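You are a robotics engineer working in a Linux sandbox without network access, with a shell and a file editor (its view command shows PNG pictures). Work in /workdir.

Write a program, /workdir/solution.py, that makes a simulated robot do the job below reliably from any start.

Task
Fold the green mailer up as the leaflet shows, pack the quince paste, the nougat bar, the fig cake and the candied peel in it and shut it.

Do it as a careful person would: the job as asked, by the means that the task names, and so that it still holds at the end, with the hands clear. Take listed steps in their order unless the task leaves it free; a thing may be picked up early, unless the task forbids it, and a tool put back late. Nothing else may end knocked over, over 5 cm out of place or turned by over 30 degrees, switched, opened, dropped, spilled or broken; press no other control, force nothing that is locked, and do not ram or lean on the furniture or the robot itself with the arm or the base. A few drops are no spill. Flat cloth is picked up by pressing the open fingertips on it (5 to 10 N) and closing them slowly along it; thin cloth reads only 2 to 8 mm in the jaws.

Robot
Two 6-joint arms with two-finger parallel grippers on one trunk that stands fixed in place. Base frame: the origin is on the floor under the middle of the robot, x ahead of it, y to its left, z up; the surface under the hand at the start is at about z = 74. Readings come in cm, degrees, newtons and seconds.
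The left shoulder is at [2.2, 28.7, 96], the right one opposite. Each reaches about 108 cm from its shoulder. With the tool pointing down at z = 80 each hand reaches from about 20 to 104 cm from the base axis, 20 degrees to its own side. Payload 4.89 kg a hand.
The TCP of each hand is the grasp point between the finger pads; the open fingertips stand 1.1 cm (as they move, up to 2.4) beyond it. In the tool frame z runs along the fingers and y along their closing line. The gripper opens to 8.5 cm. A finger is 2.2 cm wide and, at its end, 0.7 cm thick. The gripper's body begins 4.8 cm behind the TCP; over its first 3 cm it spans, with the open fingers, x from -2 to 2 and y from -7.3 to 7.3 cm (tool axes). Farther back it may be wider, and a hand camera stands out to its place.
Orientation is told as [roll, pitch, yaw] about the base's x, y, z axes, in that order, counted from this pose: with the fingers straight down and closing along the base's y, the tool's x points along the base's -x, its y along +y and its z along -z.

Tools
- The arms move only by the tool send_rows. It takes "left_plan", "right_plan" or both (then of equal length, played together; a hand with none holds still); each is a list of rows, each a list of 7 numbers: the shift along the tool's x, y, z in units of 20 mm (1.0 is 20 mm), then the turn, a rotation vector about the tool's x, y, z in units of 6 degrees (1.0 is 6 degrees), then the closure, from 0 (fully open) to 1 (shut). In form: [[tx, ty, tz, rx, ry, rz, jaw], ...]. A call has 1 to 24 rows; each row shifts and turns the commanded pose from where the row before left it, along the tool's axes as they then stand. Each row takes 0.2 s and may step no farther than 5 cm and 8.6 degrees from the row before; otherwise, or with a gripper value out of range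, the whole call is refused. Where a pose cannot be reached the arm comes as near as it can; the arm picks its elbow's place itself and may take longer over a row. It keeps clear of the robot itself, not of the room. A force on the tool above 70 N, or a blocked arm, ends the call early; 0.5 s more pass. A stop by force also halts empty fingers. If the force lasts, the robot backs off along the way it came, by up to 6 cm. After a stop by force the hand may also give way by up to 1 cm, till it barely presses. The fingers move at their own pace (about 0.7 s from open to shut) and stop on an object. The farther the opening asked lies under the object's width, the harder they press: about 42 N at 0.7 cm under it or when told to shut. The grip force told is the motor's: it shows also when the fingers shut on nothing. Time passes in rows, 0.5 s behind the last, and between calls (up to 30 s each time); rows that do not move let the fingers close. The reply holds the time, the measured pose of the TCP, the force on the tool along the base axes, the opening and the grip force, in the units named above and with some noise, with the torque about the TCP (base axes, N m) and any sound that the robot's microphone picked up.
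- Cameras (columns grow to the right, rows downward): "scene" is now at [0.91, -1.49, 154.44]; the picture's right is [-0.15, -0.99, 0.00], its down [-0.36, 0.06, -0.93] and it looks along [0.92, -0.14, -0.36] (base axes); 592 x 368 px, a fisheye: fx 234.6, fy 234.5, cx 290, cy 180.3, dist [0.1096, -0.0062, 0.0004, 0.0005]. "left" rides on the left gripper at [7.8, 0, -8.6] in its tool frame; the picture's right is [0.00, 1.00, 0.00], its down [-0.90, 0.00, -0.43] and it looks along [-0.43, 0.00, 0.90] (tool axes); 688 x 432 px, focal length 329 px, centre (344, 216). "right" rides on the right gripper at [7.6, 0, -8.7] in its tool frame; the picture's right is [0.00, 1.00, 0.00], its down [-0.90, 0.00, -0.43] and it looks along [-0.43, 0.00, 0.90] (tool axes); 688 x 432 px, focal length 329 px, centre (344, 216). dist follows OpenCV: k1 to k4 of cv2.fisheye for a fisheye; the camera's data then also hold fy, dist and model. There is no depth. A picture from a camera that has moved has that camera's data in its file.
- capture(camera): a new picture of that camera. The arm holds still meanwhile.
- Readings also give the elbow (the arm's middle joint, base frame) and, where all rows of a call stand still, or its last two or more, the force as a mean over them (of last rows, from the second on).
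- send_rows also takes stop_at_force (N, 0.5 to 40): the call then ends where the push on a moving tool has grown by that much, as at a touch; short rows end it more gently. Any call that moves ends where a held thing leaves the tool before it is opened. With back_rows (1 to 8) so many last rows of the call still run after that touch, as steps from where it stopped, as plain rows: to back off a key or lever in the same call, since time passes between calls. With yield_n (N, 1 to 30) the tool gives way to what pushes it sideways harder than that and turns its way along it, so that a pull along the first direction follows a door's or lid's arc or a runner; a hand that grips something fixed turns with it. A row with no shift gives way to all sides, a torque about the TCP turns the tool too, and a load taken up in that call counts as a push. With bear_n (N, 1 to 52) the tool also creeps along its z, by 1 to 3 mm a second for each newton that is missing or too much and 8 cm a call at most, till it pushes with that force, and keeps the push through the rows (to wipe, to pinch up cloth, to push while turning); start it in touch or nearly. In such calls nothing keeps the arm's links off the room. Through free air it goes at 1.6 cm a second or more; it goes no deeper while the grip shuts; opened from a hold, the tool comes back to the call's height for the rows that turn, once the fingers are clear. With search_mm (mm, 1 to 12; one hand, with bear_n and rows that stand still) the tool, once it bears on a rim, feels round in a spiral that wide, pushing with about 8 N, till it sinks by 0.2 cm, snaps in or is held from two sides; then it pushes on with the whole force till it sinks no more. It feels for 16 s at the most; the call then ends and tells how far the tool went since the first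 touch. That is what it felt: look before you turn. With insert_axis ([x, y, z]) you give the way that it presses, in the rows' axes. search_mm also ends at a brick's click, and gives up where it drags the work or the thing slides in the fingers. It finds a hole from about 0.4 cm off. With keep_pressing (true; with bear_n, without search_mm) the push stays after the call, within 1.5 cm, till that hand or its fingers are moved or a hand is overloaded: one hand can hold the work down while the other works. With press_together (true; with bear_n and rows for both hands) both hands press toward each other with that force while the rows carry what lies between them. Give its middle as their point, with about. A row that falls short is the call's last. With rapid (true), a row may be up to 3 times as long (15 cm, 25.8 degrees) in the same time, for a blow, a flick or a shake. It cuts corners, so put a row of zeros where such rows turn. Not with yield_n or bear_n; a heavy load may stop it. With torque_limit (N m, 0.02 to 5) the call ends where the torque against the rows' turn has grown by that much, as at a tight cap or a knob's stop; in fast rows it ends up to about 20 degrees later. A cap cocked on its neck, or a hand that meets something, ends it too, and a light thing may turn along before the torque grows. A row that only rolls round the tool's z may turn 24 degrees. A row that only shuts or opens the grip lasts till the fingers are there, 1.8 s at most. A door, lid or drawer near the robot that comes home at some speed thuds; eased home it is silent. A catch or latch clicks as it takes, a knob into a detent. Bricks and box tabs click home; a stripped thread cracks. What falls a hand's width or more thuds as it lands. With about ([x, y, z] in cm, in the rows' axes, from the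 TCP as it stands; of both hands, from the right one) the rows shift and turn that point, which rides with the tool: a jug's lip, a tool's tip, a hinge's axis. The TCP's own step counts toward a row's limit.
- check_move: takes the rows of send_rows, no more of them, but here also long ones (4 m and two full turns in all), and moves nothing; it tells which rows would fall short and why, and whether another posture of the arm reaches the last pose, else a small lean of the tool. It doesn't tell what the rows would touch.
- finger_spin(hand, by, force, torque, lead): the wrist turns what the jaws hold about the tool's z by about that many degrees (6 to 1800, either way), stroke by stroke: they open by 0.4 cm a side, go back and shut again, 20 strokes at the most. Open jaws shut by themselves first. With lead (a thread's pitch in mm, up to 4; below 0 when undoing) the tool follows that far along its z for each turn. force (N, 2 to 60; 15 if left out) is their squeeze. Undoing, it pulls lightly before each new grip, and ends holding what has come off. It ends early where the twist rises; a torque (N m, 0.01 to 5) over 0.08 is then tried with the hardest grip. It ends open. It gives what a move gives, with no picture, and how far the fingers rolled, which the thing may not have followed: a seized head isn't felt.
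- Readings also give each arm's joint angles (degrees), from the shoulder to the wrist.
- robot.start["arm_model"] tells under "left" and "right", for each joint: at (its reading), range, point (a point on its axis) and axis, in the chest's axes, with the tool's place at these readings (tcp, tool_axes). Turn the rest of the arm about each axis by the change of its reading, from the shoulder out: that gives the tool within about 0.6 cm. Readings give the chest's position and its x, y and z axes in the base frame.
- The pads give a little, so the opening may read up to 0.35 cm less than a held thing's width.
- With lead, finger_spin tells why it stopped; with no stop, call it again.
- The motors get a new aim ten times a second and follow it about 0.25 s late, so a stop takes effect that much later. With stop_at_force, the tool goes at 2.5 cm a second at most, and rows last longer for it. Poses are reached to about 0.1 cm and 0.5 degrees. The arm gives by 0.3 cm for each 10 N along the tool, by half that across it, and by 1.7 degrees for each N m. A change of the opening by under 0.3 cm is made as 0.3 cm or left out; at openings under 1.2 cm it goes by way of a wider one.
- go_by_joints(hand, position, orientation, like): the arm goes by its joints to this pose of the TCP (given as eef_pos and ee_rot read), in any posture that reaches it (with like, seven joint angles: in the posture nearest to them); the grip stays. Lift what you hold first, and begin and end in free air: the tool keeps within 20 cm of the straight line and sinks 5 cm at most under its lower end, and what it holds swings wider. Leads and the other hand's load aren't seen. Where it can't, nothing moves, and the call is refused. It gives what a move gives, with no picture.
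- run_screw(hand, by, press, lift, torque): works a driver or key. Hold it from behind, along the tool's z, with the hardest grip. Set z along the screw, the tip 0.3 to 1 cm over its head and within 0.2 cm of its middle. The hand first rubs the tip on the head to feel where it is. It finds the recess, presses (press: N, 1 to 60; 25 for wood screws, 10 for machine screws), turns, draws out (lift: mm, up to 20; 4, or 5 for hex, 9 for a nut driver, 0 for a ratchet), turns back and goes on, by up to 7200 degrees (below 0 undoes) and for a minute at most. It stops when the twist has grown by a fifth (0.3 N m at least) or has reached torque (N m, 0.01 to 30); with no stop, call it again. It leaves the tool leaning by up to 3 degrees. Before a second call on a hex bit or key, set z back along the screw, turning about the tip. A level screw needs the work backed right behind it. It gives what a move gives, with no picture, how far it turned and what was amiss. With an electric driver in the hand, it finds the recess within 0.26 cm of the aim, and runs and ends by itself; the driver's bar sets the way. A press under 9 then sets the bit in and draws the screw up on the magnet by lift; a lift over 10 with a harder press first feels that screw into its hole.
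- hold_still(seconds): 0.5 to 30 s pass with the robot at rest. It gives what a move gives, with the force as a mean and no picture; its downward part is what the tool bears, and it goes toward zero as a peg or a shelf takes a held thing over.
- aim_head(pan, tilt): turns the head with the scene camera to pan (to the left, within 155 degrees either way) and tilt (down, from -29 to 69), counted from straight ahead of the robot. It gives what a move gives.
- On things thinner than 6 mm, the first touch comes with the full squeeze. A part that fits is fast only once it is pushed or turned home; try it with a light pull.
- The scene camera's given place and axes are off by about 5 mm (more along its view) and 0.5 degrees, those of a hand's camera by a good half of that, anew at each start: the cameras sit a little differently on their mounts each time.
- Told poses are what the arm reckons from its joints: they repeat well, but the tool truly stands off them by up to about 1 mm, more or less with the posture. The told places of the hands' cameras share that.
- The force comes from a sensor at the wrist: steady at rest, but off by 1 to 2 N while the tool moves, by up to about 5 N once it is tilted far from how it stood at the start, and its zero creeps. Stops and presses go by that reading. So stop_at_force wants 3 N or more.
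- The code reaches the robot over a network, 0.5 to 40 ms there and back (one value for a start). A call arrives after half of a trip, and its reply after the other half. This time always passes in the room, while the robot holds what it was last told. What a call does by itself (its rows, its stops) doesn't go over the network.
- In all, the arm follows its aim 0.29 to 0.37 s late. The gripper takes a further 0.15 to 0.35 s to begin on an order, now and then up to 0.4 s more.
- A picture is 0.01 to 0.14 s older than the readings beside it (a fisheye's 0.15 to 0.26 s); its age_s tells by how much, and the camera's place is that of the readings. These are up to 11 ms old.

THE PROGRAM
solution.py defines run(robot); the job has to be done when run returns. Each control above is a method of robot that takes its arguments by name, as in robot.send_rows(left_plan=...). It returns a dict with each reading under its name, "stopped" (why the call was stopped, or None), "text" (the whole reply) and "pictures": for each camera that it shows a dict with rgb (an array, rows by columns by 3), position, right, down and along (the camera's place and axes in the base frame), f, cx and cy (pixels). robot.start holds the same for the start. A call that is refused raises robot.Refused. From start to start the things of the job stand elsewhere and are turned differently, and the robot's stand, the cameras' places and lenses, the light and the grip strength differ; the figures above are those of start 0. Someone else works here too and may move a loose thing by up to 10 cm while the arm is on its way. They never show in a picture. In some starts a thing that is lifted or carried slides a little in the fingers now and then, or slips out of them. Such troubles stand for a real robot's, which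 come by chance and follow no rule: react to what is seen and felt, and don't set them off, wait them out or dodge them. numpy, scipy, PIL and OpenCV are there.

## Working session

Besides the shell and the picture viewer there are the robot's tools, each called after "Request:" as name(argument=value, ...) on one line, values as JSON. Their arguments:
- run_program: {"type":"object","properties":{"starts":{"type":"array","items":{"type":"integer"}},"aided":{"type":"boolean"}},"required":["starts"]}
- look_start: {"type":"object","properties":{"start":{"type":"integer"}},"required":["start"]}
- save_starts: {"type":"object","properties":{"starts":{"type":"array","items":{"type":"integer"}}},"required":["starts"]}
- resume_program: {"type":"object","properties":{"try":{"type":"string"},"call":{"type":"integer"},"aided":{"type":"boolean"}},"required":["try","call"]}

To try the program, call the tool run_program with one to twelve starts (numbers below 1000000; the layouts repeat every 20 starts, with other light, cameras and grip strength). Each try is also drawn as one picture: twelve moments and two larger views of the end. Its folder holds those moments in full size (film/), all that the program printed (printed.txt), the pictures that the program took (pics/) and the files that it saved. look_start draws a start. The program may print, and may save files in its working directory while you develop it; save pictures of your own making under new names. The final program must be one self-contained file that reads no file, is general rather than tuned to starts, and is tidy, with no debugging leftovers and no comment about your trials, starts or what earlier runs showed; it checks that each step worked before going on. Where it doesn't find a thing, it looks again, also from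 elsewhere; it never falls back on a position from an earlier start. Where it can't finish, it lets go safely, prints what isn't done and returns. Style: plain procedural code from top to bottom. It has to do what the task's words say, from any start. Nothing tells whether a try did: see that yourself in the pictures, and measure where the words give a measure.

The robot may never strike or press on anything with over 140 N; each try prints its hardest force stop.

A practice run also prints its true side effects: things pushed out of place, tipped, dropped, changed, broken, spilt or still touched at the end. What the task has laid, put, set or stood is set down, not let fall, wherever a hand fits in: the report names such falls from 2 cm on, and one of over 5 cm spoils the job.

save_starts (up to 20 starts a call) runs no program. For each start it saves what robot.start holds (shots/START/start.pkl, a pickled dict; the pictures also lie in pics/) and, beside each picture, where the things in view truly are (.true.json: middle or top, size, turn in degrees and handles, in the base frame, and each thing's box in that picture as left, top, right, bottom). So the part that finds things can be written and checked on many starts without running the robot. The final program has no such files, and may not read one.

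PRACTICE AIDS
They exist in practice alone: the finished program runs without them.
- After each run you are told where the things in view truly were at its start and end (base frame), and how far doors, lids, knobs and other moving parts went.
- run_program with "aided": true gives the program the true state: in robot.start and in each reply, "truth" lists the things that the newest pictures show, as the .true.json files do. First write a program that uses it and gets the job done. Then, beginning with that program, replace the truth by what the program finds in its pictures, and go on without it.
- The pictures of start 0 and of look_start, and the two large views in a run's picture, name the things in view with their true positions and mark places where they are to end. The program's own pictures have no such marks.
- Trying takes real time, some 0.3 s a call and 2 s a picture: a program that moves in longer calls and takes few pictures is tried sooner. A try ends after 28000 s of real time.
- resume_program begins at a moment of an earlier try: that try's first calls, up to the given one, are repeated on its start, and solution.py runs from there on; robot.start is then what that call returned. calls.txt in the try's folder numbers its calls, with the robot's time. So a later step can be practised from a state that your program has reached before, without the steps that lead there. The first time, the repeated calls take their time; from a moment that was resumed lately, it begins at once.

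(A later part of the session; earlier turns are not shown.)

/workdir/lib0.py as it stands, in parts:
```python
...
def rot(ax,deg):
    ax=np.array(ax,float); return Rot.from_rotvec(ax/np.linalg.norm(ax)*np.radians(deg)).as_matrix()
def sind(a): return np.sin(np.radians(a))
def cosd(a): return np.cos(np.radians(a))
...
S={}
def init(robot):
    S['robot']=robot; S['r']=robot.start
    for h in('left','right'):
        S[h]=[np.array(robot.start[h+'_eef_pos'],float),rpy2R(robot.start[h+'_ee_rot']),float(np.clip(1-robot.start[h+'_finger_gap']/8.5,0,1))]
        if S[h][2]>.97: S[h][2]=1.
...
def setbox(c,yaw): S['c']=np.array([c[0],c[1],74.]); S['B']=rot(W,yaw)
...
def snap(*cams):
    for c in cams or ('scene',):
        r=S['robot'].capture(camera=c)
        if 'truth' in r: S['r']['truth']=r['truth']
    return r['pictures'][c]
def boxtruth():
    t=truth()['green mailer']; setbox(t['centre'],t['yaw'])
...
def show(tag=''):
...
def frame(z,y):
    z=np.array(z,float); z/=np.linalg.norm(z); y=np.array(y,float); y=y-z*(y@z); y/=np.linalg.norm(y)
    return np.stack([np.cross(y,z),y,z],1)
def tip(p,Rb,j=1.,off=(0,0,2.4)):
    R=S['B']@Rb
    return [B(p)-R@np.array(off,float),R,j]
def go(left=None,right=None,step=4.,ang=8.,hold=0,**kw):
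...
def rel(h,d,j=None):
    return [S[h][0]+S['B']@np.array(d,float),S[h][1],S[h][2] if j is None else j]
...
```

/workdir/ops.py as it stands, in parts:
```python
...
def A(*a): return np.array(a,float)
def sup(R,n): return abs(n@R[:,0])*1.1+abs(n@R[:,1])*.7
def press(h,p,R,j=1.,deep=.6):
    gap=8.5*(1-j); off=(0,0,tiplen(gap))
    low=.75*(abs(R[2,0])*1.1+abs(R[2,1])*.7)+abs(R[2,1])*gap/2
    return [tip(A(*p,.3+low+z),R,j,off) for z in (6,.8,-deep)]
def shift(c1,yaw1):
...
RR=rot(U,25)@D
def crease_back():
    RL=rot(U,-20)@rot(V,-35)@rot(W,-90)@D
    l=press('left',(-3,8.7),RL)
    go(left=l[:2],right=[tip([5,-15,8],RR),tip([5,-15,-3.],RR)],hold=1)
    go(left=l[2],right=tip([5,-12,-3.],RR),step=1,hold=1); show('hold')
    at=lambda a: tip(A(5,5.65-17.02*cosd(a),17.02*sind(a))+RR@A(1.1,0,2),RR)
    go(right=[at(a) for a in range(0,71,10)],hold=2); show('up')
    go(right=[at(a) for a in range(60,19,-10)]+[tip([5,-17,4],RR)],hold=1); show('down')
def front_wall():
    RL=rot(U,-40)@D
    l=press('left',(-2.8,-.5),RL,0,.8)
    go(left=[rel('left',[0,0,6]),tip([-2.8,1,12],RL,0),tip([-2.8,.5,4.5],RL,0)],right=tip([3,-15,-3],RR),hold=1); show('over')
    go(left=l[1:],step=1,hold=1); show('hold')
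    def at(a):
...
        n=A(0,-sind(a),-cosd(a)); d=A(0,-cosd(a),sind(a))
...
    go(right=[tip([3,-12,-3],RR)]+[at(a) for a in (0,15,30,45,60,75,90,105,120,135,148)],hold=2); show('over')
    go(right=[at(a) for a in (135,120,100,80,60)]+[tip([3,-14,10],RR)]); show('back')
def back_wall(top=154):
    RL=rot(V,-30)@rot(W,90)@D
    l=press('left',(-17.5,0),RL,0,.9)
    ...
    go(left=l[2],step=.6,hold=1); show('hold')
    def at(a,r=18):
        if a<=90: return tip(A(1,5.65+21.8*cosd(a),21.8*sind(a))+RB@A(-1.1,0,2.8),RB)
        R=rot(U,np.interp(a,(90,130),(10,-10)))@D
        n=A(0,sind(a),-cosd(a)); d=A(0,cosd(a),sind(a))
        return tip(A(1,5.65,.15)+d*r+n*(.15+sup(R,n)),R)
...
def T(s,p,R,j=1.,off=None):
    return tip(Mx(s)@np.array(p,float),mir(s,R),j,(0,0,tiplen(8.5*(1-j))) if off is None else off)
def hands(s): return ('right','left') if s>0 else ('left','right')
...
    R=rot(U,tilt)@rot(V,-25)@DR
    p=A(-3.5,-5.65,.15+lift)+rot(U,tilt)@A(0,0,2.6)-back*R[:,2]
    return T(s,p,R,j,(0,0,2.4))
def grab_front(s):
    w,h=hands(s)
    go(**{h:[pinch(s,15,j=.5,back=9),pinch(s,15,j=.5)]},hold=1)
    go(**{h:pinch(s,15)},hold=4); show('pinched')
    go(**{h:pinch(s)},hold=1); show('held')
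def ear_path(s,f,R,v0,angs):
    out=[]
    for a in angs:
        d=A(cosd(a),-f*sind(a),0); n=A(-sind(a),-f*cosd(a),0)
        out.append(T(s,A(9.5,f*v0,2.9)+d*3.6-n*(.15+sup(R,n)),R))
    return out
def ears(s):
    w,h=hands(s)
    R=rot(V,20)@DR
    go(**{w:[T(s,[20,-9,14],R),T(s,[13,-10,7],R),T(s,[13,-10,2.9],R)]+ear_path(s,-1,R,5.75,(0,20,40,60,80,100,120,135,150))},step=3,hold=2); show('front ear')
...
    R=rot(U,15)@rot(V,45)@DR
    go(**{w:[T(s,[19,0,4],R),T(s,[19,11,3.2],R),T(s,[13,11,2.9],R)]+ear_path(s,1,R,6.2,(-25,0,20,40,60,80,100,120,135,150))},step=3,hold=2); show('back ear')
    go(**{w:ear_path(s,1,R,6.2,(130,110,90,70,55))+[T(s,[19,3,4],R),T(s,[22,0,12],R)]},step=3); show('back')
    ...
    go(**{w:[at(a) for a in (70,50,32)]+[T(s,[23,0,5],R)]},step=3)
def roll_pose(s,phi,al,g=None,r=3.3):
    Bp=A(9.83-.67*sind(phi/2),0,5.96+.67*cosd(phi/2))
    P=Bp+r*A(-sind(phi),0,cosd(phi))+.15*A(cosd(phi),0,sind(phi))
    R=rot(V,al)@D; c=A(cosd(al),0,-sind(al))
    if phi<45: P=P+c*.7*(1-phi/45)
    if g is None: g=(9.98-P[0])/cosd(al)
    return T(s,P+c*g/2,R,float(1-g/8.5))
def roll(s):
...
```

View /workdir/pics/a.png

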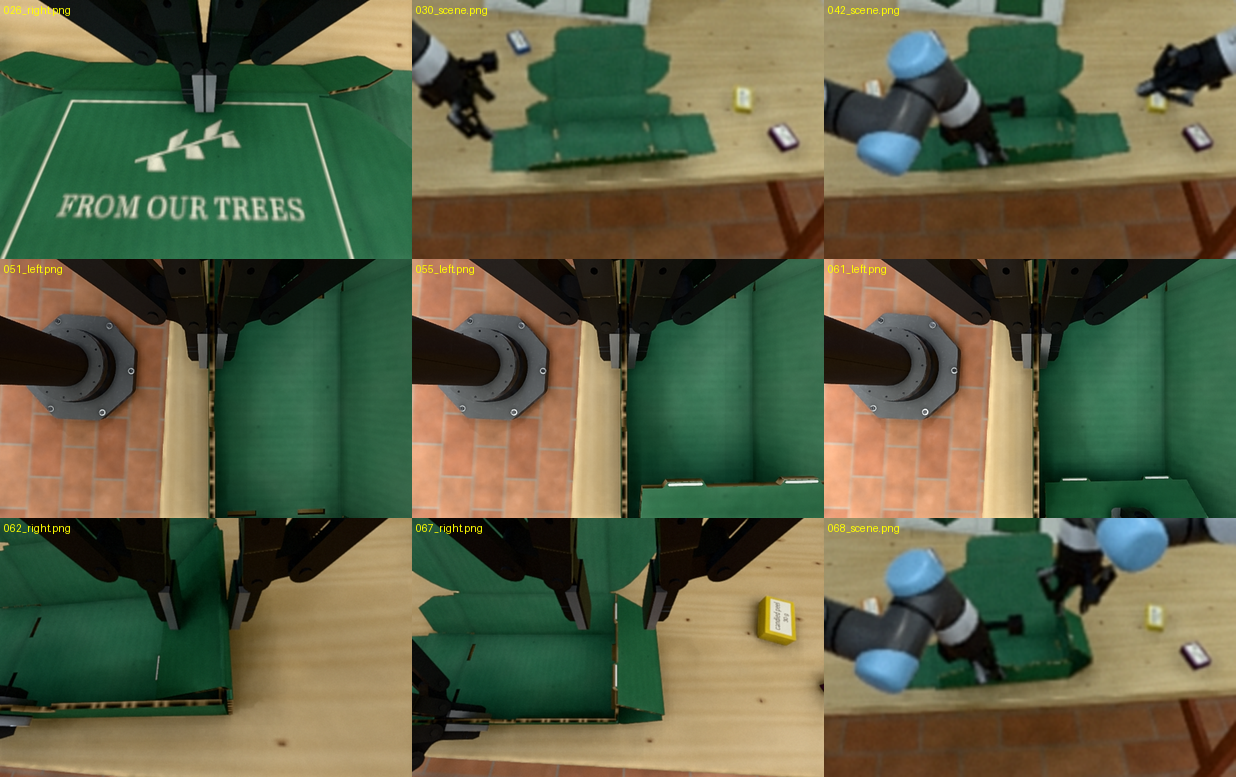

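```bash
cd /workdir; python - <<'E'
s=open('ops.py').read()
s=s.replace("press('left',(-2.8,-.5),RL,0,.8)","press('left',(-2.8,.6),RL,0,.9)").replace("tip([-2.8,.5,4.5],RL,0)","tip([-2.8,1.2,4.5],RL,0)")
s=s.replace("135,148)],hold=2); show('over')\n    go(right=[at(a) for a in (135,120,100,80,60)]","135,148)]); go(right=[at(156),at(164)],step=.4,hold=2); show('over')\n    go(right=[at(a) for a in (150,135,120,100,80,60)]")
i=s.index('    def at(a,r=18)'); j=s.index('def Mx')
s=s[:i]+'''    def at(a):
        if a<=90: return tip(A(1,5.65+21.8*cosd(a),21.8*sind(a))+RB@A(-1.1,0,2.8),RB)
        n=A(0,sind(a),-cosd(a)); d=A(0,cosd(a),sind(a))
        return tip(A(1,5.65,.15)+d*18+n*(.15+sup(RB,n)),RB)
    go(right=[at(a) for a in (30,40,50,60,70,80,90,100,110,120,130,140,149)],hold=1); show('over')
    go(right=[at(a) for a in (140,130,120,110,100,90,80,70,62)]+[tip([8,22,26],RB)]); show('back')
    go(left=rel('left',[-3,0,10]),right=tip([22,10,26],D))
'''+s[j:]
i=s.index('def ears'); j=s.index('def roll_pose')
s=s[:i]+'''def park(s): return T(s,[24,-2,20],rot(V,15)@D,S[hands(s)[0]][2])
def release_front(s):
    w,h=hands(s)
    go(**{h:pinch(s,5,j=.6)},hold=3)
    go(**{h:[pinch(s,5,j=.6,back=10),park(-s)]}); show('released')
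def ears(s):
    w,h=hands(s)
    R=rot(V,45)@D
    go(**{w:[T(s,[20,-11,10],R),T(s,[13,-11,4],R)]+ear_path(s,-1,R,5.75,(-35,0,20,40,60,80,100,120,135,150))},step=3,hold=2); show('front ear')
    go(**{w:ear_path(s,-1,R,5.75,(130,110,90,70,55))+[T(s,[17,-4,4],R)]},step=3); show('back')
    R=rot(U,8)@rot(V,45)@D
    go(**{w:[T(s,[18.5,0,4],R),T(s,[18.5,11,3.2],R),T(s,[13.3,11,2.9],R)]+ear_path(s,1,R,7.1,(-15,0,20,40,60,80,100,120,135,150))},step=3,hold=2); show('back ear')
    go(**{w:ear_path(s,1,R,7.1,(130,110,90,70,55))+[T(s,[19,3,4],R),park(s)]},step=3); show('back')
DL=frame(-W,V)
def lidpinch(s,th,lift=0,j=1.,back=0,flex=0):
    R=rot(U,th+flex-90)@rot(V,-10)@DL
    p=A(-4.5,5.65,.15+lift)+5.8*A(0,cosd(th),sind(th))+9.6*A(0,cosd(th+flex),sind(th+flex))-back*R[:,2]
    return T(s,p,R,j,(0,0,2.4))
def grab_lid(s,th=66):
    w,h=hands(s)
    go(**{h:[T(s,[-16,8,28],lidpinch(1,th)[1]*0+rot(U,th-90)@rot(V,-10)@DL,0),lidpinch(s,th,j=0,back=9),lidpinch(s,th,j=0,back=.5)]},hold=1)
    go(**{h:lidpinch(s,th,flex=3)},hold=5); show('lid pinched')
def release_lid(s,th):
    w,h=hands(s)
    go(**{h:lidpinch(s,th,flex=3)})
    go(**{h:lidpinch(s,th,j=.2,flex=3)},hold=3)
    go(**{h:[lidpinch(s,th,j=.2,back=9,flex=3),T(s,[-22,5,28],D,.2)]}); show('released')
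def side_up(s):
    w,h=hands(s)
    R=rot(V,45)@D
    go(**{h:lidpinch(s,56,7),w:T(s,[27,1,3],R)},step=2,hold=1); show('lifted')
    go(**{w:T(s,[19.7,1,1.1],R)},step=2)
    go(**{h:[lidpinch(s,66,0,flex=3),lidpinch(s,90,0,flex=8)]},step=1.5,hold=1); show('propped')
    def at(a,r=10):
        d=A(cosd(a),0,sind(a)); n=A(-sind(a),0,cosd(a))
        return T(s,A(9.83,1-min(1,a/60),.15)+d*r-n*(.15+sup(R,n)),R)
    go(**{w:[at(a) for a in (20,30,45,60,75,90)]},step=2,hold=1); show('side up')
    go(**{w:[at(a) for a in (70,50,32)]+[T(s,[23,0,5],R)]},step=3)
'''+s[j:]
open('ops.py','w').write(s)
E
cat > solution.py <<'E'
exec(open('/workdir/lib0.py').read()); exec(open('/workdir/ops.py').read())
def run(robot):
    init(robot); boxtruth()
    shift((48.5+8.2,-8),-90); snap(); boxtruth(); show('at edge')
    crease_back(); snap()
    front_wall(); snap(); boxtruth()
    back_wall(); snap(); boxtruth(); show('end')
    grab_front(1); ears(1); release_front(1); snap(); boxtruth()
    grab_front(-1); ears(-1); release_front(-1); snap(); boxtruth()
    grab_lid(1); side_up(1); roll(1); snap('right','scene'); show('end')
E
```

```text
(no output)
```

Request:
run_program(starts=[2], aided=true)

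```text
start 2: the program crashed; ended at 113 s after 46 calls; force stops 0; side effects: gift box lid is still touched; gift box flap is still touched; picture: runs/021_start2/film.png
truly, at the start (base frame, cm): green mailer middle [66.0, -10.1, 74.1], turned -91.0 degrees; quince paste middle [71.8, 21.7, 74.9], turned 14.0 degrees; green mailer inside top [66.4, -10.1, 74.3], turned -91.0 degrees; nougat bar middle [87.4, 9.5, 74.8], turned -157.0 degrees; fig cake middle [55.8, -45.0, 74.9], turned -163.0 degrees; candied peel middle [66.6, -39.1, 74.8], turned -16.0 degrees; green mailer left inner wall middle [66.3, 9.1, 74.1], turned to 0.0 degrees (shut 90.0, open 0.0); green mailer left wall top middle [66.3, 5.9, 74.1], turned to 0.0 degrees (shut 90.0, open 0.0); green mailer left outer wall middle [66.2, 2.7, 74.1], turned to -0.0 degrees (shut 90.0, open 0.0); green mailer left front ear middle [57.8, 2.0, 74.1], turned to -0.0 degrees (shut 90.0, open 0.0); green mailer left back ear middle [74.6, 1.8, 74.1], turned to 0.0 degrees (shut 90.0, open 0.0); green mailer front wall middle [57.5, -9.9, 74.1], turned to 0.0 degrees (shut 90.0, open 0.0); green mailer left lid wing middle [83.2, 0.5, 74.1], turned to 0.0 degrees (shut 90.0, open 0.0); green mailer back wall middle [74.6, -10.2, 74.1], turned to -0.0 degrees (shut 90.0, open 0.0); green mailer right inner wall middle [65.8, -29.2, 74.1], turned to 0.0 degrees (shut 90.0, open 0.0); green mailer right wall top middle [65.8, -26.0, 74.1], turned to 0.0 degrees (shut 90.0, open 0.0)
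truly, at the end (base frame, cm): green mailer middle [57.7, -8.4, 79.7], turned -86.0 degrees; quince paste middle [71.8, 21.7, 74.9], turned 14.0 degrees; green mailer inside top [58.1, -8.4, 79.8], turned -86.0 degrees; nougat bar middle [87.4, 9.5, 74.8], turned -157.0 degrees; fig cake middle [55.8, -45.0, 74.9], turned -163.0 degrees; candied peel middle [66.6, -39.1, 74.8], turned -16.0 degrees; green mailer tuck flap middle [73.4, -7.5, 96.1], turned to -0.5 degrees (shut 90.0, open 0.0); green mailer lid middle [69.2, -7.7, 89.2], turned to 0.9 degrees (shut 90.0, open 0.0); green mailer left lid wing middle [68.6, 3.1, 89.3], turned to 0.1 degrees (shut 90.0, open 0.0); green mailer right inner wall middle [58.9, -27.5, 79.6], turned to -0.0 degrees (shut 90.0, open 0.0); green mailer right wall top middle [58.7, -24.4, 79.6], turned to 0.0 degrees (shut 90.0, open 0.0); green mailer right outer wall middle [58.5, -21.1, 79.6], turned to 0.1 degrees (shut 90.0, open 0.0); green mailer back wall middle [64.9, -8.0, 82.0], turned to 59.5 degrees (shut 90.0, open 0.0); green mailer left back ear middle [62.2, 2.1, 83.2], turned to 73.9 degrees (shut 90.0, open 0.0); green mailer right lid wing middle [69.9, -18.5, 89.2], turned to 0.0 degrees (shut 90.0, open 0.0); green mailer right back ear middle [63.4, -18.3, 83.1], turned to 73.2 degrees (shut 90.0, open 0.0)
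truly, parts that move: green mailer left inner wall turns from 90 (shut) to 0 (open) degrees: 0 at the start, 0 to 0.7 on the way, 0.4 at the end; green mailer left wall top turns from 90 (shut) to 0 (open) degrees: 0 at the start, -0.6 to 0.1 on the way, -0.4 at the end; green mailer left outer wall turns from 90 (shut) to 0 (open) degrees: -0 at the start, -0 to 0.2 on the way, 0.2 at the end; green mailer left front ear turns from 90 (shut) to 0 (open) degrees: -0 at the start, -35.8 to 145.7 on the way, 74.7 at the end; green mailer left back ear turns from 90 (shut) to 0 (open) degrees: 0 at the start, -2.6 to 143.2 on the way, 73.9 at the end; green mailer front wall turns from 90 (shut) to 0 (open) degrees: 0 at the start, 0 to 149.4 on the way, 78.9 at the end; green mailer left lid wing turns from 90 (shut) to 0 (open) degrees: 0 at the start, 0 to 0.1 on the way, 0.1 at the end; green mailer back wall turns from 90 (shut) to 0 (open) degrees: -0 at the start, -0 to 66.9 on the way, 59.5 at the end
Traceback (most recent call last):
  File "solution.py", line 10, in run
    grab_lid(1); side_up(1); roll(1); snap('right','scene'); show('end')
                 ~~~~~~~^^^
  File "<string>", line 103, in side_up
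  File "<string>", line 96, in go
RuntimeError: short
```

```bash
cd /workdir; tail -n +8 log.txt; CX=58 CY=-10 python mont.py c=3 s=.6 -9
```

```text
[25] hold |l -2.83 0.65 0.81 F -6.2 -7.5 26.1 g8.55 |r 3.02 -15.05 -3.00 F 0.9 0.3 0.3 |M 57.4 -8.1 74.1 -87 0 | BW=26
[30] over |l -2.77 0.89 0.81 F -3.4 -0.3 22.7 g8.55 |r 2.95 -2.27 2.07 F 1.1 -11.2 12.5 |M 57.8 -8.2 74.1 -86 0 | FW=149 LFE=-36 lid=0 RFE=-36
[33] back |l -2.76 0.89 0.81 F -3.7 -0.6 23.3 g8.55 |r 3.06 -14.05 9.92 F 0.9 0.8 -0.7 | FW=78 LFE=-16 RFE=-16
[39] hold |l -17.51 0.13 0.68 F -0.9 -5.5 21.7 g8.55 |r 1.15 28.44 6.54 F 0.7 0.3 1.0 |M 57.8 -8.2 74.2 -86 0 |
[43] over |l -17.51 0.14 0.67 F -1.5 -5.1 21.1 g8.55 |r 1.04 -9.39 10.19 F 1.1 1.2 1.0 |M 57.5 -8.2 74.2 -87 0 | LBE=-3 LIW=1 lid=16 TF=2
[46] back |l -17.51 0.15 0.67 F -1.5 -4.9 21.0 g8.55 |r 8.13 21.85 25.94 F 0.5 -0.2 0.0 | BW=67 LBE=-1 TF=2
[48] end |l -20.40 -0.09 9.83 F -0.6 -0.9 -0.3 g8.53 |r 22.05 10.54 26.03 F 0.5 0.4 0.2 |M 57.6 -8.1 74.1 -87 0 | lid=3
[53] pinched |l -3.50 -6.31 2.68 F 0.6 -0.2 -0.8 g0.29 |r 22.01 10.55 26.00 F 0.5 0.3 0.0 |M 57.6 -8.1 74.2 -87 0 | BW=66 FW=75
[54] held |l -3.56 -5.62 2.71 F -0.3 -1.0 0.1 g0.29 |r 22.02 10.55 26.00 F 0.4 0.3 -0.1 |M 57.7 -8.1 74.2 -87 0 | BW=64 FW=88
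[61] front ear |l -3.54 -5.64 2.73 F -0.8 -1.8 -0.2 g0.29 |r 7.14 -2.86 2.88 F 0.9 1.5 -0.4 | BW=62 RBE=-1 RFE=149
[63] back |l -3.54 -5.63 2.72 F -0.5 -1.0 -0.3 g0.29 |r 17.08 -4.12 3.99 F -0.4 0.9 -0.1 | RFE=80
[67] back ear |l -3.55 -5.61 2.73 F -1.3 -0.5 0.0 g0.32 |r 7.14 4.11 2.96 F 2.0 -0.3 1.1 |M 57.7 -8.1 74.2 -86 0 | BW=61 RBE=142
[71] back |l -3.53 -5.63 2.72 F -0.2 -0.5 -0.5 g0.29 |r 24.03 -2.09 19.97 F 0.0 0.5 -0.2 |M 57.7 -8.1 74.2 -87 0 | RBE=73
[76] released |l -24.04 -1.91 19.95 F -0.5 -0.6 -0.6 g3.39 |r 24.05 -2.06 19.98 F 0.5 0.1 -0.6 |M 57.7 -8.1 74.1 -87 0 |
[82] pinched |l -24.02 -2.01 19.95 F -0.4 -0.3 -0.4 g3.39 |r 3.52 -6.39 2.64 F 0.9 0.1 0.2 g0.29 |M 57.6 -8.2 74.2 -87 0 | BW=60 FW=75
[83] held |l -24.02 -2.01 19.95 F -0.4 -0.5 -0.5 g3.39 |r 3.59 -5.82 2.73 F 0.6 0.3 0.3 g0.29 |M 57.6 -8.2 74.1 -87 0 | FW=88 lid=3
[88] front ear |l -7.06 -2.75 2.91 F -2.1 -0.8 0.0 |r 3.59 -5.82 2.73 F 1.6 -0.4 0.3 g0.29 |M 57.6 -8.2 74.2 -87 0 | LFE=146
[90] back |l -16.98 -3.98 4.00 F -1.2 -1.3 0.4 |r 3.57 -5.81 2.73 F 0.8 0.2 0.0 g0.29 | LFE=75
[95] back ear |l -6.98 4.22 2.92 F -1.0 -1.5 0.2 |r 3.59 -5.80 2.73 F 1.6 0.8 0.2 g0.32 |M 57.7 -8.3 74.2 -88 0 | BW=59 LBE=143
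[99] back |l -24.00 -1.97 19.92 F -0.0 -0.5 -0.3 |r 3.57 -5.80 2.75 F 0.0 0.5 0.1 g0.29 |M 57.6 -8.2 74.2 -87 0 | LBE=74
[104] released |l -23.99 -1.93 19.95 F -0.2 -0.8 -0.2 |r 24.13 -2.10 19.90 F 0.2 0.5 -0.1 g3.39 |M 57.7 -8.2 74.1 -87 0 |
[110] lid pinched |l -4.54 11.51 14.36 F -1.7 -1.6 2.5 g0.32 |r 24.02 -2.09 19.90 F 0.3 0.6 -0.3 g3.39 |M 56.8 -8.5 74.2 -87 0 | BW=63 lid=3 TF=2
  !! left hand out of reach, approached as far as the arm can: row 9 (row 9: joint 3 at its end (1 is at the shoulder); short by 0.5 cm and 1.0 degrees)
[113] short |l -4.54 13.84 18.97 F -2.9 -2.0 1.6 g0.29 |r 26.71 0.59 4.57 F 0.6 0.6 0.5 |M 57.7 -8.4 79.7 -86 1 | BW=60 lid=1 TF=-0
/workdir/runs/021_start2 ['006_scene', '012_scene', '020_scene', '029_scene', '044_scene', '058_scene']
```

View /workdir/pics/a.png

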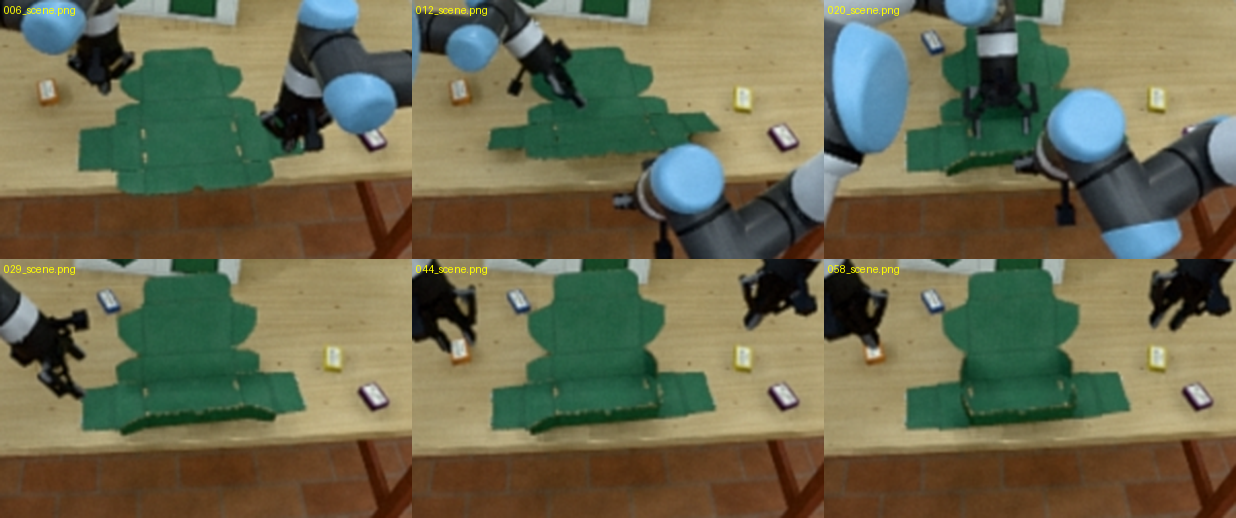

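```bash
cd /workdir; cut -c1-200 runs/012_start2/printed.txt | sed -e 's/|l [^|]*//' | tail -32
```

```text
(no output)
```

```bash
cd /workdir; sed -n 10,17p runs/021_start2/calls.txt; cat > solution.py <<'E'
exec(open('/workdir/lib0.py').read()); exec(open('/workdir/ops.py').read())
def run(robot):
    init(robot); setbox((57.8,-8.2),-86); snap()
    def at(a):
        if a<=60: return tip(A(3,-5.65-5.72*cosd(a),5.72*sind(a))+RR@A(1.1,0,2),RR)
        n=A(0,-sind(a),-cosd(a)); d=A(0,-cosd(a),sind(a))
        return tip(A(3,-5.65,.15)+d*3.9+n*(.15+sup(RR,n)),RR)
    show('start')
    for top in (0,0,.3,.6,.9,1.2):
        go(right=[at(a) for a in (135,150)]); go(right=at(164),step=.4); go(right=rel('right',[0,0,-top]),step=.2,hold=2); show(f'over {top}')
        go(right=[at(a) for a in (150,135,120,100,80,60)],hold=2); show('back')
        S['r']=robot.hold_still(seconds=12); show('waited')
        go(right=[at(a) for a in (80,100,120)])
        if S['r']['right_contact_force'][2]>45: break
    go(right=[at(a) for a in (100,80,60)]); snap()
E
```

```text
10 18.7 s capture
11 23.0 s send_rows
12 25.3 s send_rows
13 28.4 s send_rows
14 30.1 s send_rows
15 32.6 s send_rows
16 32.6 s capture
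17 37.9 s send_rows
```

```bash
cd /workdir; ls; cat lib0.py; cat ops.py; cat solution.py
```

```text
cam.py
last.sh
lib0.py
log.txt
mont.py
ops.py
pics
runs
shots
solution.py
start0
summ.py
import re, numpy as np, cv2, time, json, pickle
from scipy.spatial.transform import Rotation as Rot, Slerp
np.set_printoptions(precision=2,suppress=True,linewidth=200)
R0=np.diag([-1.,1,-1])
def rpy2R(r): return Rot.from_euler('xyz',r,degrees=True).as_matrix()@R0
def R2rpy(R): return Rot.from_matrix(R@R0).as_euler('xyz',degrees=True)
def rot(ax,deg):
    ax=np.array(ax,float); return Rot.from_rotvec(ax/np.linalg.norm(ax)*np.radians(deg)).as_matrix()
def sind(a): return np.sin(np.radians(a))
def cosd(a): return np.cos(np.radians(a))
U,V,W=np.eye(3)
S={}
def init(robot):
    S['robot']=robot; S['r']=robot.start
    for h in('left','right'):
        S[h]=[np.array(robot.start[h+'_eef_pos'],float),rpy2R(robot.start[h+'_ee_rot']),float(np.clip(1-robot.start[h+'_finger_gap']/8.5,0,1))]
        if S[h][2]>.97: S[h][2]=1.
def meas(h): return np.array(S['r'][h+'_eef_pos'],float),rpy2R(S['r'][h+'_ee_rot'])
def sync(h): S[h][:2]=meas(h)
def setbox(c,yaw): S['c']=np.array([c[0],c[1],74.]); S['B']=rot(W,yaw)
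def B(p): return S['c']+S['B']@np.array(p,float)
def iB(p): return S['B'].T@(np.array(p,float)-S['c'])
def truth():
    return {t['name'].replace('green mailer ',''):t for t in S['r'].get('truth',[])}
def snap(*cams):
    for c in cams or ('scene',):
        r=S['robot'].capture(camera=c)
        if 'truth' in r: S['r']['truth']=r['truth']
    return r['pictures'][c]
def boxtruth():
    t=truth()['green mailer']; setbox(t['centre'],t['yaw'])
def short(n): return ''.join(w[0] for w in n.split()).upper() if n not in('lid',) else n
LOG=open('/workdir/log.txt','w')
def log(*a): print(*a,file=LOG,flush=True)
PREV={}
def show(tag=''):
    r=S['r']; s=f"[{r['clock']:.0f}] {tag}"
    f=lambda v,n=2:' '.join(f'{x:.{n}f}' for x in v)
    for h in('left','right'):
        p,R=meas(h); s+=f" |{h[0]} {f(iB(p+R[:,2]*tiplen(r[h+'_finger_gap'])))} F {f(S['B'].T@np.array(r[h+'_contact_force']),1)}"
        if r[h+'_finger_gap']>.03: s+=f" g{r[h+'_finger_gap']}"
    t=truth()
    if t:
        m=t.get('green mailer')
        if m:
            k=f"{f(m['centre'],1)} {m['yaw']:.0f} {m['tilt']}"
            if PREV.get('m')!=k: s+=' |M '+k
            PREV['m']=k
        s+=' |'
        for n,x in sorted(t.items()):
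            if 'now' in x and abs(x['now']-PREV.get(n,0))>.6:
                s+=f" {short(n)}={x['now']:.0f}"; PREV[n]=x['now']
    log(s)
def tiplen(gap): return np.sqrt(5.75**2-(gap/2-.57)**2)-3.32
def frame(z,y):
    z=np.array(z,float); z/=np.linalg.norm(z); y=np.array(y,float); y=y-z*(y@z); y/=np.linalg.norm(y)
    return np.stack([np.cross(y,z),y,z],1)
def tip(p,Rb,j=1.,off=(0,0,2.4)):
    R=S['B']@Rb
    return [B(p)-R@np.array(off,float),R,j]
def go(left=None,right=None,step=4.,ang=8.,hold=0,**kw):
    ways={h:(w if isinstance(w[0],list) else [w]) for h,w in(('left',left),('right',right)) if w is not None}
    m=max(len(w) for w in ways.values())
    path={h:[] for h in ways}; cur={h:S[h] for h in ways}
    for k in range(m):
        tg={h:w[min(k,len(w)-1)] for h,w in ways.items()}
        n=max(1,*[int(np.ceil(max(np.linalg.norm(tg[h][0]-cur[h][0])/step,np.degrees(Rot.from_matrix(cur[h][1].T@tg[h][1]).magnitude())/ang)-1e-6)) for h in ways])
        for h in ways:
            p,R,_=cur[h]; p1,R1,j=tg[h]; rv=Rot.from_matrix(R.T@R1).as_rotvec()
            path[h]+=[[p+(p1-p)*i/n,R@Rot.from_rotvec(rv*i/n).as_matrix(),j] for i in range(1,n+1)]
        cur=tg
    for h in ways: path[h]+=[path[h][-1]]*hold
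    N=len(next(iter(path.values()))); i=0
    while i<N:
        rows={}
        for h in ways:
            rows[h+'_plan']=[]; p,R,_=S[h]
            for p1,R1,j in path[h][i:i+24]:
                rows[h+'_plan'].append([float(x) for x in(*(R.T@(p1-p)/2),*(np.degrees(Rot.from_matrix(R.T@R1).as_rotvec())/6),j)]); p,R=p1,R1
        r=S['robot'].send_rows(**rows,**kw); S['r']=r
        ex=[l for l in r['text'].split('\n') if not l.startswith(('clock','left_','right_','chest','head pan','left joints','right joints','stops so far'))]
        if ex: log('  !!',' / '.join(ex)[:300])
        if r['stopped']:
            sync('left'); sync('right')
            if 'held thing' not in r['stopped']:
                if kw: return r
                raise RuntimeError('stopped')
            k=int(re.search(r'row (\d+)',r['text']).group(1))
            i+=max(0,k-2)
            for h in ways: S[h][2]=path[h][i][2]
            h0=next(iter(ways))
            rest={h:path[h][i:] for h in ways}
            return go(**rest,step=step+.01,ang=ang+.01)
        i=min(N,i+24)
        for h in ways: S[h]=list(path[h][i-1])
        if 'reach' in r['text'] or 'short' in r['text']: show('short'); raise RuntimeError('short')
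    return r
def rel(h,d,j=None):
    return [S[h][0]+S['B']@np.array(d,float),S[h][1],S[h][2] if j is None else j]
def chk(h,*poses):
    p,R,_=S[h]; rows=[]
    for p1,R1,j in poses:
        rows.append([float(x) for x in(*(R.T@(p1-p)/2),*(np.degrees(Rot.from_matrix(R.T@R1).as_rotvec())/6),j)]); p,R=p1,R1
    try: r=S['robot'].check_move(**{h+'_plan':rows})
    except Exception as e: return 'EXC '+str(e)
    return r['text'].replace('\n',' / ')
D=frame(-W,-U)
def A(*a): return np.array(a,float)
def sup(R,n): return abs(n@R[:,0])*1.1+abs(n@R[:,1])*.7
def press(h,p,R,j=1.,deep=.6):
    gap=8.5*(1-j); off=(0,0,tiplen(gap))
    low=.75*(abs(R[2,0])*1.1+abs(R[2,1])*.7)+abs(R[2,1])*gap/2
    return [tip(A(*p,.3+low+z),R,j,off) for z in (6,.8,-deep)]
def shift(c1,yaw1):
    c0=S['c'][:2].copy(); yaw0=np.degrees(np.arctan2(S['B'][1,0],S['B'][0,0]))
    P={'left':A(-15.6,7.0,-.08),'right':A(15.6,-7.0,-.08)}
    go(**{h:[tip(p+np.sign(p)*A(1,1,0)+z*W,D) for z in (6,1)] for h,p in P.items()},hold=1)
    go(**{h:[tip(p+np.sign(p)*A(1,1,0),D),tip(p,D)] for h,p in P.items()},step=.7); show('caged')
    w={h:[] for h in P}
    for t in np.linspace(0,1,5)[1:]:
        setbox(c0+t*(np.array(c1)-c0),yaw0+t*(yaw1-yaw0))
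        for h in P: w[h].append(tip(P[h],D))
    go(**w,step=2,hold=1); show('moved')
    go(**{h:[tip(p+np.sign(p)*A(.6,.6,0)+z*W,D) for z in (0,8)] for h,p in P.items()})
RR=rot(U,25)@D
def crease_back():
    RL=rot(U,-20)@rot(V,-35)@rot(W,-90)@D
    l=press('left',(-3,8.7),RL)
    go(left=l[:2],right=[tip([5,-15,8],RR),tip([5,-15,-3.],RR)],hold=1)
    go(left=l[2],right=tip([5,-12,-3.],RR),step=1,hold=1); show('hold')
    at=lambda a: tip(A(5,5.65-17.02*cosd(a),17.02*sind(a))+RR@A(1.1,0,2),RR)
    go(right=[at(a) for a in range(0,71,10)],hold=2); show('up')
    go(right=[at(a) for a in range(60,19,-10)]+[tip([5,-17,4],RR)],hold=1); show('down')
def front_wall():
    RL=rot(U,-40)@D
    l=press('left',(-2.8,.6),RL,0,.9)
    go(left=[rel('left',[0,0,6]),tip([-2.8,1,12],RL,0),tip([-2.8,1.2,4.5],RL,0)],right=tip([3,-15,-3],RR),hold=1); show('over')
    go(left=l[1:],step=1,hold=1); show('hold')
    def at(a):
        if a<=60: return tip(A(3,-5.65-5.72*cosd(a),5.72*sind(a))+RR@A(1.1,0,2),RR)
        n=A(0,-sind(a),-cosd(a)); d=A(0,-cosd(a),sind(a))
        return tip(A(3,-5.65,.15)+d*3.9+n*(.15+sup(RR,n)),RR)
    go(right=[tip([3,-12,-3],RR)]+[at(a) for a in (0,15,30,45,60,75,90,105,120,135,148)]); go(right=[at(156),at(164)],step=.4,hold=2); show('over')
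    go(right=[at(a) for a in (150,135,120,100,80,60)]+[tip([3,-14,10],RR)]); show('back')
def back_wall(top=154):
    RL=rot(V,-30)@rot(W,90)@D
    l=press('left',(-17.5,0),RL,0,.9)
    RB=rot(U,10)@D
    go(left=[rel('left',[0,2,10]),tip([-17.5,0,12],RL,0)]+l[:2],right=[tip([8,-10,22],RB),tip([1,20,22],RB),tip([1,28.5,16],RB),tip([1,28.5,6.5],RB)],hold=1)
    go(left=l[2],step=.6,hold=1); show('hold')
    def at(a):
        if a<=90: return tip(A(1,5.65+21.8*cosd(a),21.8*sind(a))+RB@A(-1.1,0,2.8),RB)
        n=A(0,sind(a),-cosd(a)); d=A(0,cosd(a),sind(a))
        return tip(A(1,5.65,.15)+d*18+n*(.15+sup(RB,n)),RB)
    go(right=[at(a) for a in (30,40,50,60,70,80,90,100,110,120,130,140,149)],hold=1); show('over')
    go(right=[at(a) for a in (140,130,120,110,100,90,80,70,62)]+[tip([8,22,26],RB)]); show('back')
    go(left=rel('left',[-3,0,10]),right=tip([22,10,26],D))
def Mx(s): return np.diag([s,1.,1.])
def mir(s,R): return Mx(s)@R@np.diag([1.,s,1.])
def T(s,p,R,j=1.,off=None):
    return tip(Mx(s)@np.array(p,float),mir(s,R),j,(0,0,tiplen(8.5*(1-j))) if off is None else off)
def hands(s): return ('right','left') if s>0 else ('left','right')
DR=frame(-W,-V)
def pinch(s,tilt=2,lift=0,j=1.,back=0):
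    R=rot(U,tilt)@rot(V,-25)@DR
    p=A(-3.5,-5.65,.15+lift)+rot(U,tilt)@A(0,0,2.6)-back*R[:,2]
    return T(s,p,R,j,(0,0,2.4))
def grab_front(s):
    w,h=hands(s)
    go(**{h:[pinch(s,15,j=.5,back=9),pinch(s,15,j=.5)]},hold=1)
    go(**{h:pinch(s,15)},hold=4); show('pinched')
    go(**{h:pinch(s)},hold=1); show('held')
def ear_path(s,f,R,v0,angs):
    out=[]
    for a in angs:
        d=A(cosd(a),-f*sind(a),0); n=A(-sind(a),-f*cosd(a),0)
        out.append(T(s,A(9.5,f*v0,2.9)+d*3.6-n*(.15+sup(R,n)),R))
    return out
def park(s): return T(s,[24,-2,20],rot(V,15)@D,S[hands(s)[0]][2])
def release_front(s):
    w,h=hands(s)
    go(**{h:pinch(s,5,j=.6)},hold=3)
    go(**{h:[pinch(s,5,j=.6,back=10),park(-s)]}); show('released')
def ears(s):
    w,h=hands(s)
    R=rot(V,45)@D
    go(**{w:[T(s,[20,-11,10],R),T(s,[13,-11,4],R)]+ear_path(s,-1,R,5.75,(-35,0,20,40,60,80,100,120,135,150))},step=3,hold=2); show('front ear')
    go(**{w:ear_path(s,-1,R,5.75,(130,110,90,70,55))+[T(s,[17,-4,4],R)]},step=3); show('back')
    R=rot(U,8)@rot(V,45)@D
    go(**{w:[T(s,[18.5,0,4],R),T(s,[18.5,11,3.2],R),T(s,[13.3,11,2.9],R)]+ear_path(s,1,R,7.1,(-15,0,20,40,60,80,100,120,135,150))},step=3,hold=2); show('back ear')
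    go(**{w:ear_path(s,1,R,7.1,(130,110,90,70,55))+[T(s,[19,3,4],R),park(s)]},step=3); show('back')
DL=frame(-W,V)
def lidpinch(s,th,lift=0,j=1.,back=0,flex=0):
    R=rot(U,th+flex-90)@rot(V,-10)@DL
    p=A(-4.5,5.65,.15+lift)+5.8*A(0,cosd(th),sind(th))+9.6*A(0,cosd(th+flex),sind(th+flex))-back*R[:,2]
    return T(s,p,R,j,(0,0,2.4))
def grab_lid(s,th=66):
    w,h=hands(s)
    go(**{h:[T(s,[-16,8,28],lidpinch(1,th)[1]*0+rot(U,th-90)@rot(V,-10)@DL,0),lidpinch(s,th,j=0,back=9),lidpinch(s,th,j=0,back=.5)]},hold=1)
    go(**{h:lidpinch(s,th,flex=3)},hold=5); show('lid pinched')
def release_lid(s,th):
    w,h=hands(s)
    go(**{h:lidpinch(s,th,flex=3)})
    go(**{h:lidpinch(s,th,j=.2,flex=3)},hold=3)
    go(**{h:[lidpinch(s,th,j=.2,back=9,flex=3),T(s,[-22,5,28],D,.2)]}); show('released')
def side_up(s):
    w,h=hands(s)
    R=rot(V,45)@D
    go(**{h:lidpinch(s,56,7),w:T(s,[27,1,3],R)},step=2,hold=1); show('lifted')
    go(**{w:T(s,[19.7,1,1.1],R)},step=2)
    go(**{h:[lidpinch(s,66,0,flex=3),lidpinch(s,90,0,flex=8)]},step=1.5,hold=1); show('propped')
    def at(a,r=10):
        d=A(cosd(a),0,sind(a)); n=A(-sind(a),0,cosd(a))
        return T(s,A(9.83,1-min(1,a/60),.15)+d*r-n*(.15+sup(R,n)),R)
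    go(**{w:[at(a) for a in (20,30,45,60,75,90)]},step=2,hold=1); show('side up')
    go(**{w:[at(a) for a in (70,50,32)]+[T(s,[23,0,5],R)]},step=3)
def roll_pose(s,phi,al,g=None,r=3.3):
    Bp=A(9.83-.67*sind(phi/2),0,5.96+.67*cosd(phi/2))
    P=Bp+r*A(-sind(phi),0,cosd(phi))+.15*A(cosd(phi),0,sind(phi))
    R=rot(V,al)@D; c=A(cosd(al),0,-sind(al))
    if phi<45: P=P+c*.7*(1-phi/45)
    if g is None: g=(9.98-P[0])/cosd(al)
    return T(s,P+c*g/2,R,float(1-g/8.5))
def roll(s):
    w,h=hands(s)
    R=rot(V,45)@D
    go(**{w:T(s,[22,0,4.5],R,1-5.5/8.5)},hold=1); show('turned'); snap(h)
    def at(a):
        return T(s,A(9.83,0,.15)+A(cosd(a),0,sind(a))*9.8+A(sind(a),0,-cosd(a))*.2+A(.707,0,-.707)*3.3,R,1-5.5/8.5)
    go(**{w:[at(a) for a in (45,60,75)]+[roll_pose(s,p,45,5.5) for p in (0,20)]},step=2,hold=1); show('20')
    go(**{w:[roll_pose(s,p,45,5.5) for p in (40,60,75,90)]},step=1.5,hold=1); show('90'); snap(h)
    for p,al in ((112,34),(135,22),(155,12),(170,5)):
        go(**{w:roll_pose(s,p,al)},step=1,ang=5,hold=2); show(f'{p}')
    snap(h,w)
    q=roll_pose(s,180,0); q[2]=1.
    go(**{w:q},hold=4); show('shut')
    q=list(q); q[2]=.6
    go(**{w:q},hold=3); show('open')
    go(**{w:rel(w,[0,0,10])},hold=1); show('away')
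exec(open('/workdir/lib0.py').read()); exec(open('/workdir/ops.py').read())
def run(robot):
    init(robot); setbox((57.8,-8.2),-86); snap()
    def at(a):
        if a<=60: return tip(A(3,-5.65-5.72*cosd(a),5.72*sind(a))+RR@A(1.1,0,2),RR)
        n=A(0,-sind(a),-cosd(a)); d=A(0,-cosd(a),sind(a))
        return tip(A(3,-5.65,.15)+d*3.9+n*(.15+sup(RR,n)),RR)
    show('start')
    for top in (0,0,.3,.6,.9,1.2):
        go(right=[at(a) for a in (135,150)]); go(right=at(164),step=.4); go(right=rel('right',[0,0,-top]),step=.2,hold=2); show(f'over {top}')
        go(right=[at(a) for a in (150,135,120,100,80,60)],hold=2); show('back')
        S['r']=robot.hold_still(seconds=12); show('waited')
        go(right=[at(a) for a in (80,100,120)])
        if S['r']['right_contact_force'][2]>45: break
    go(right=[at(a) for a in (100,80,60)]); snap()
```

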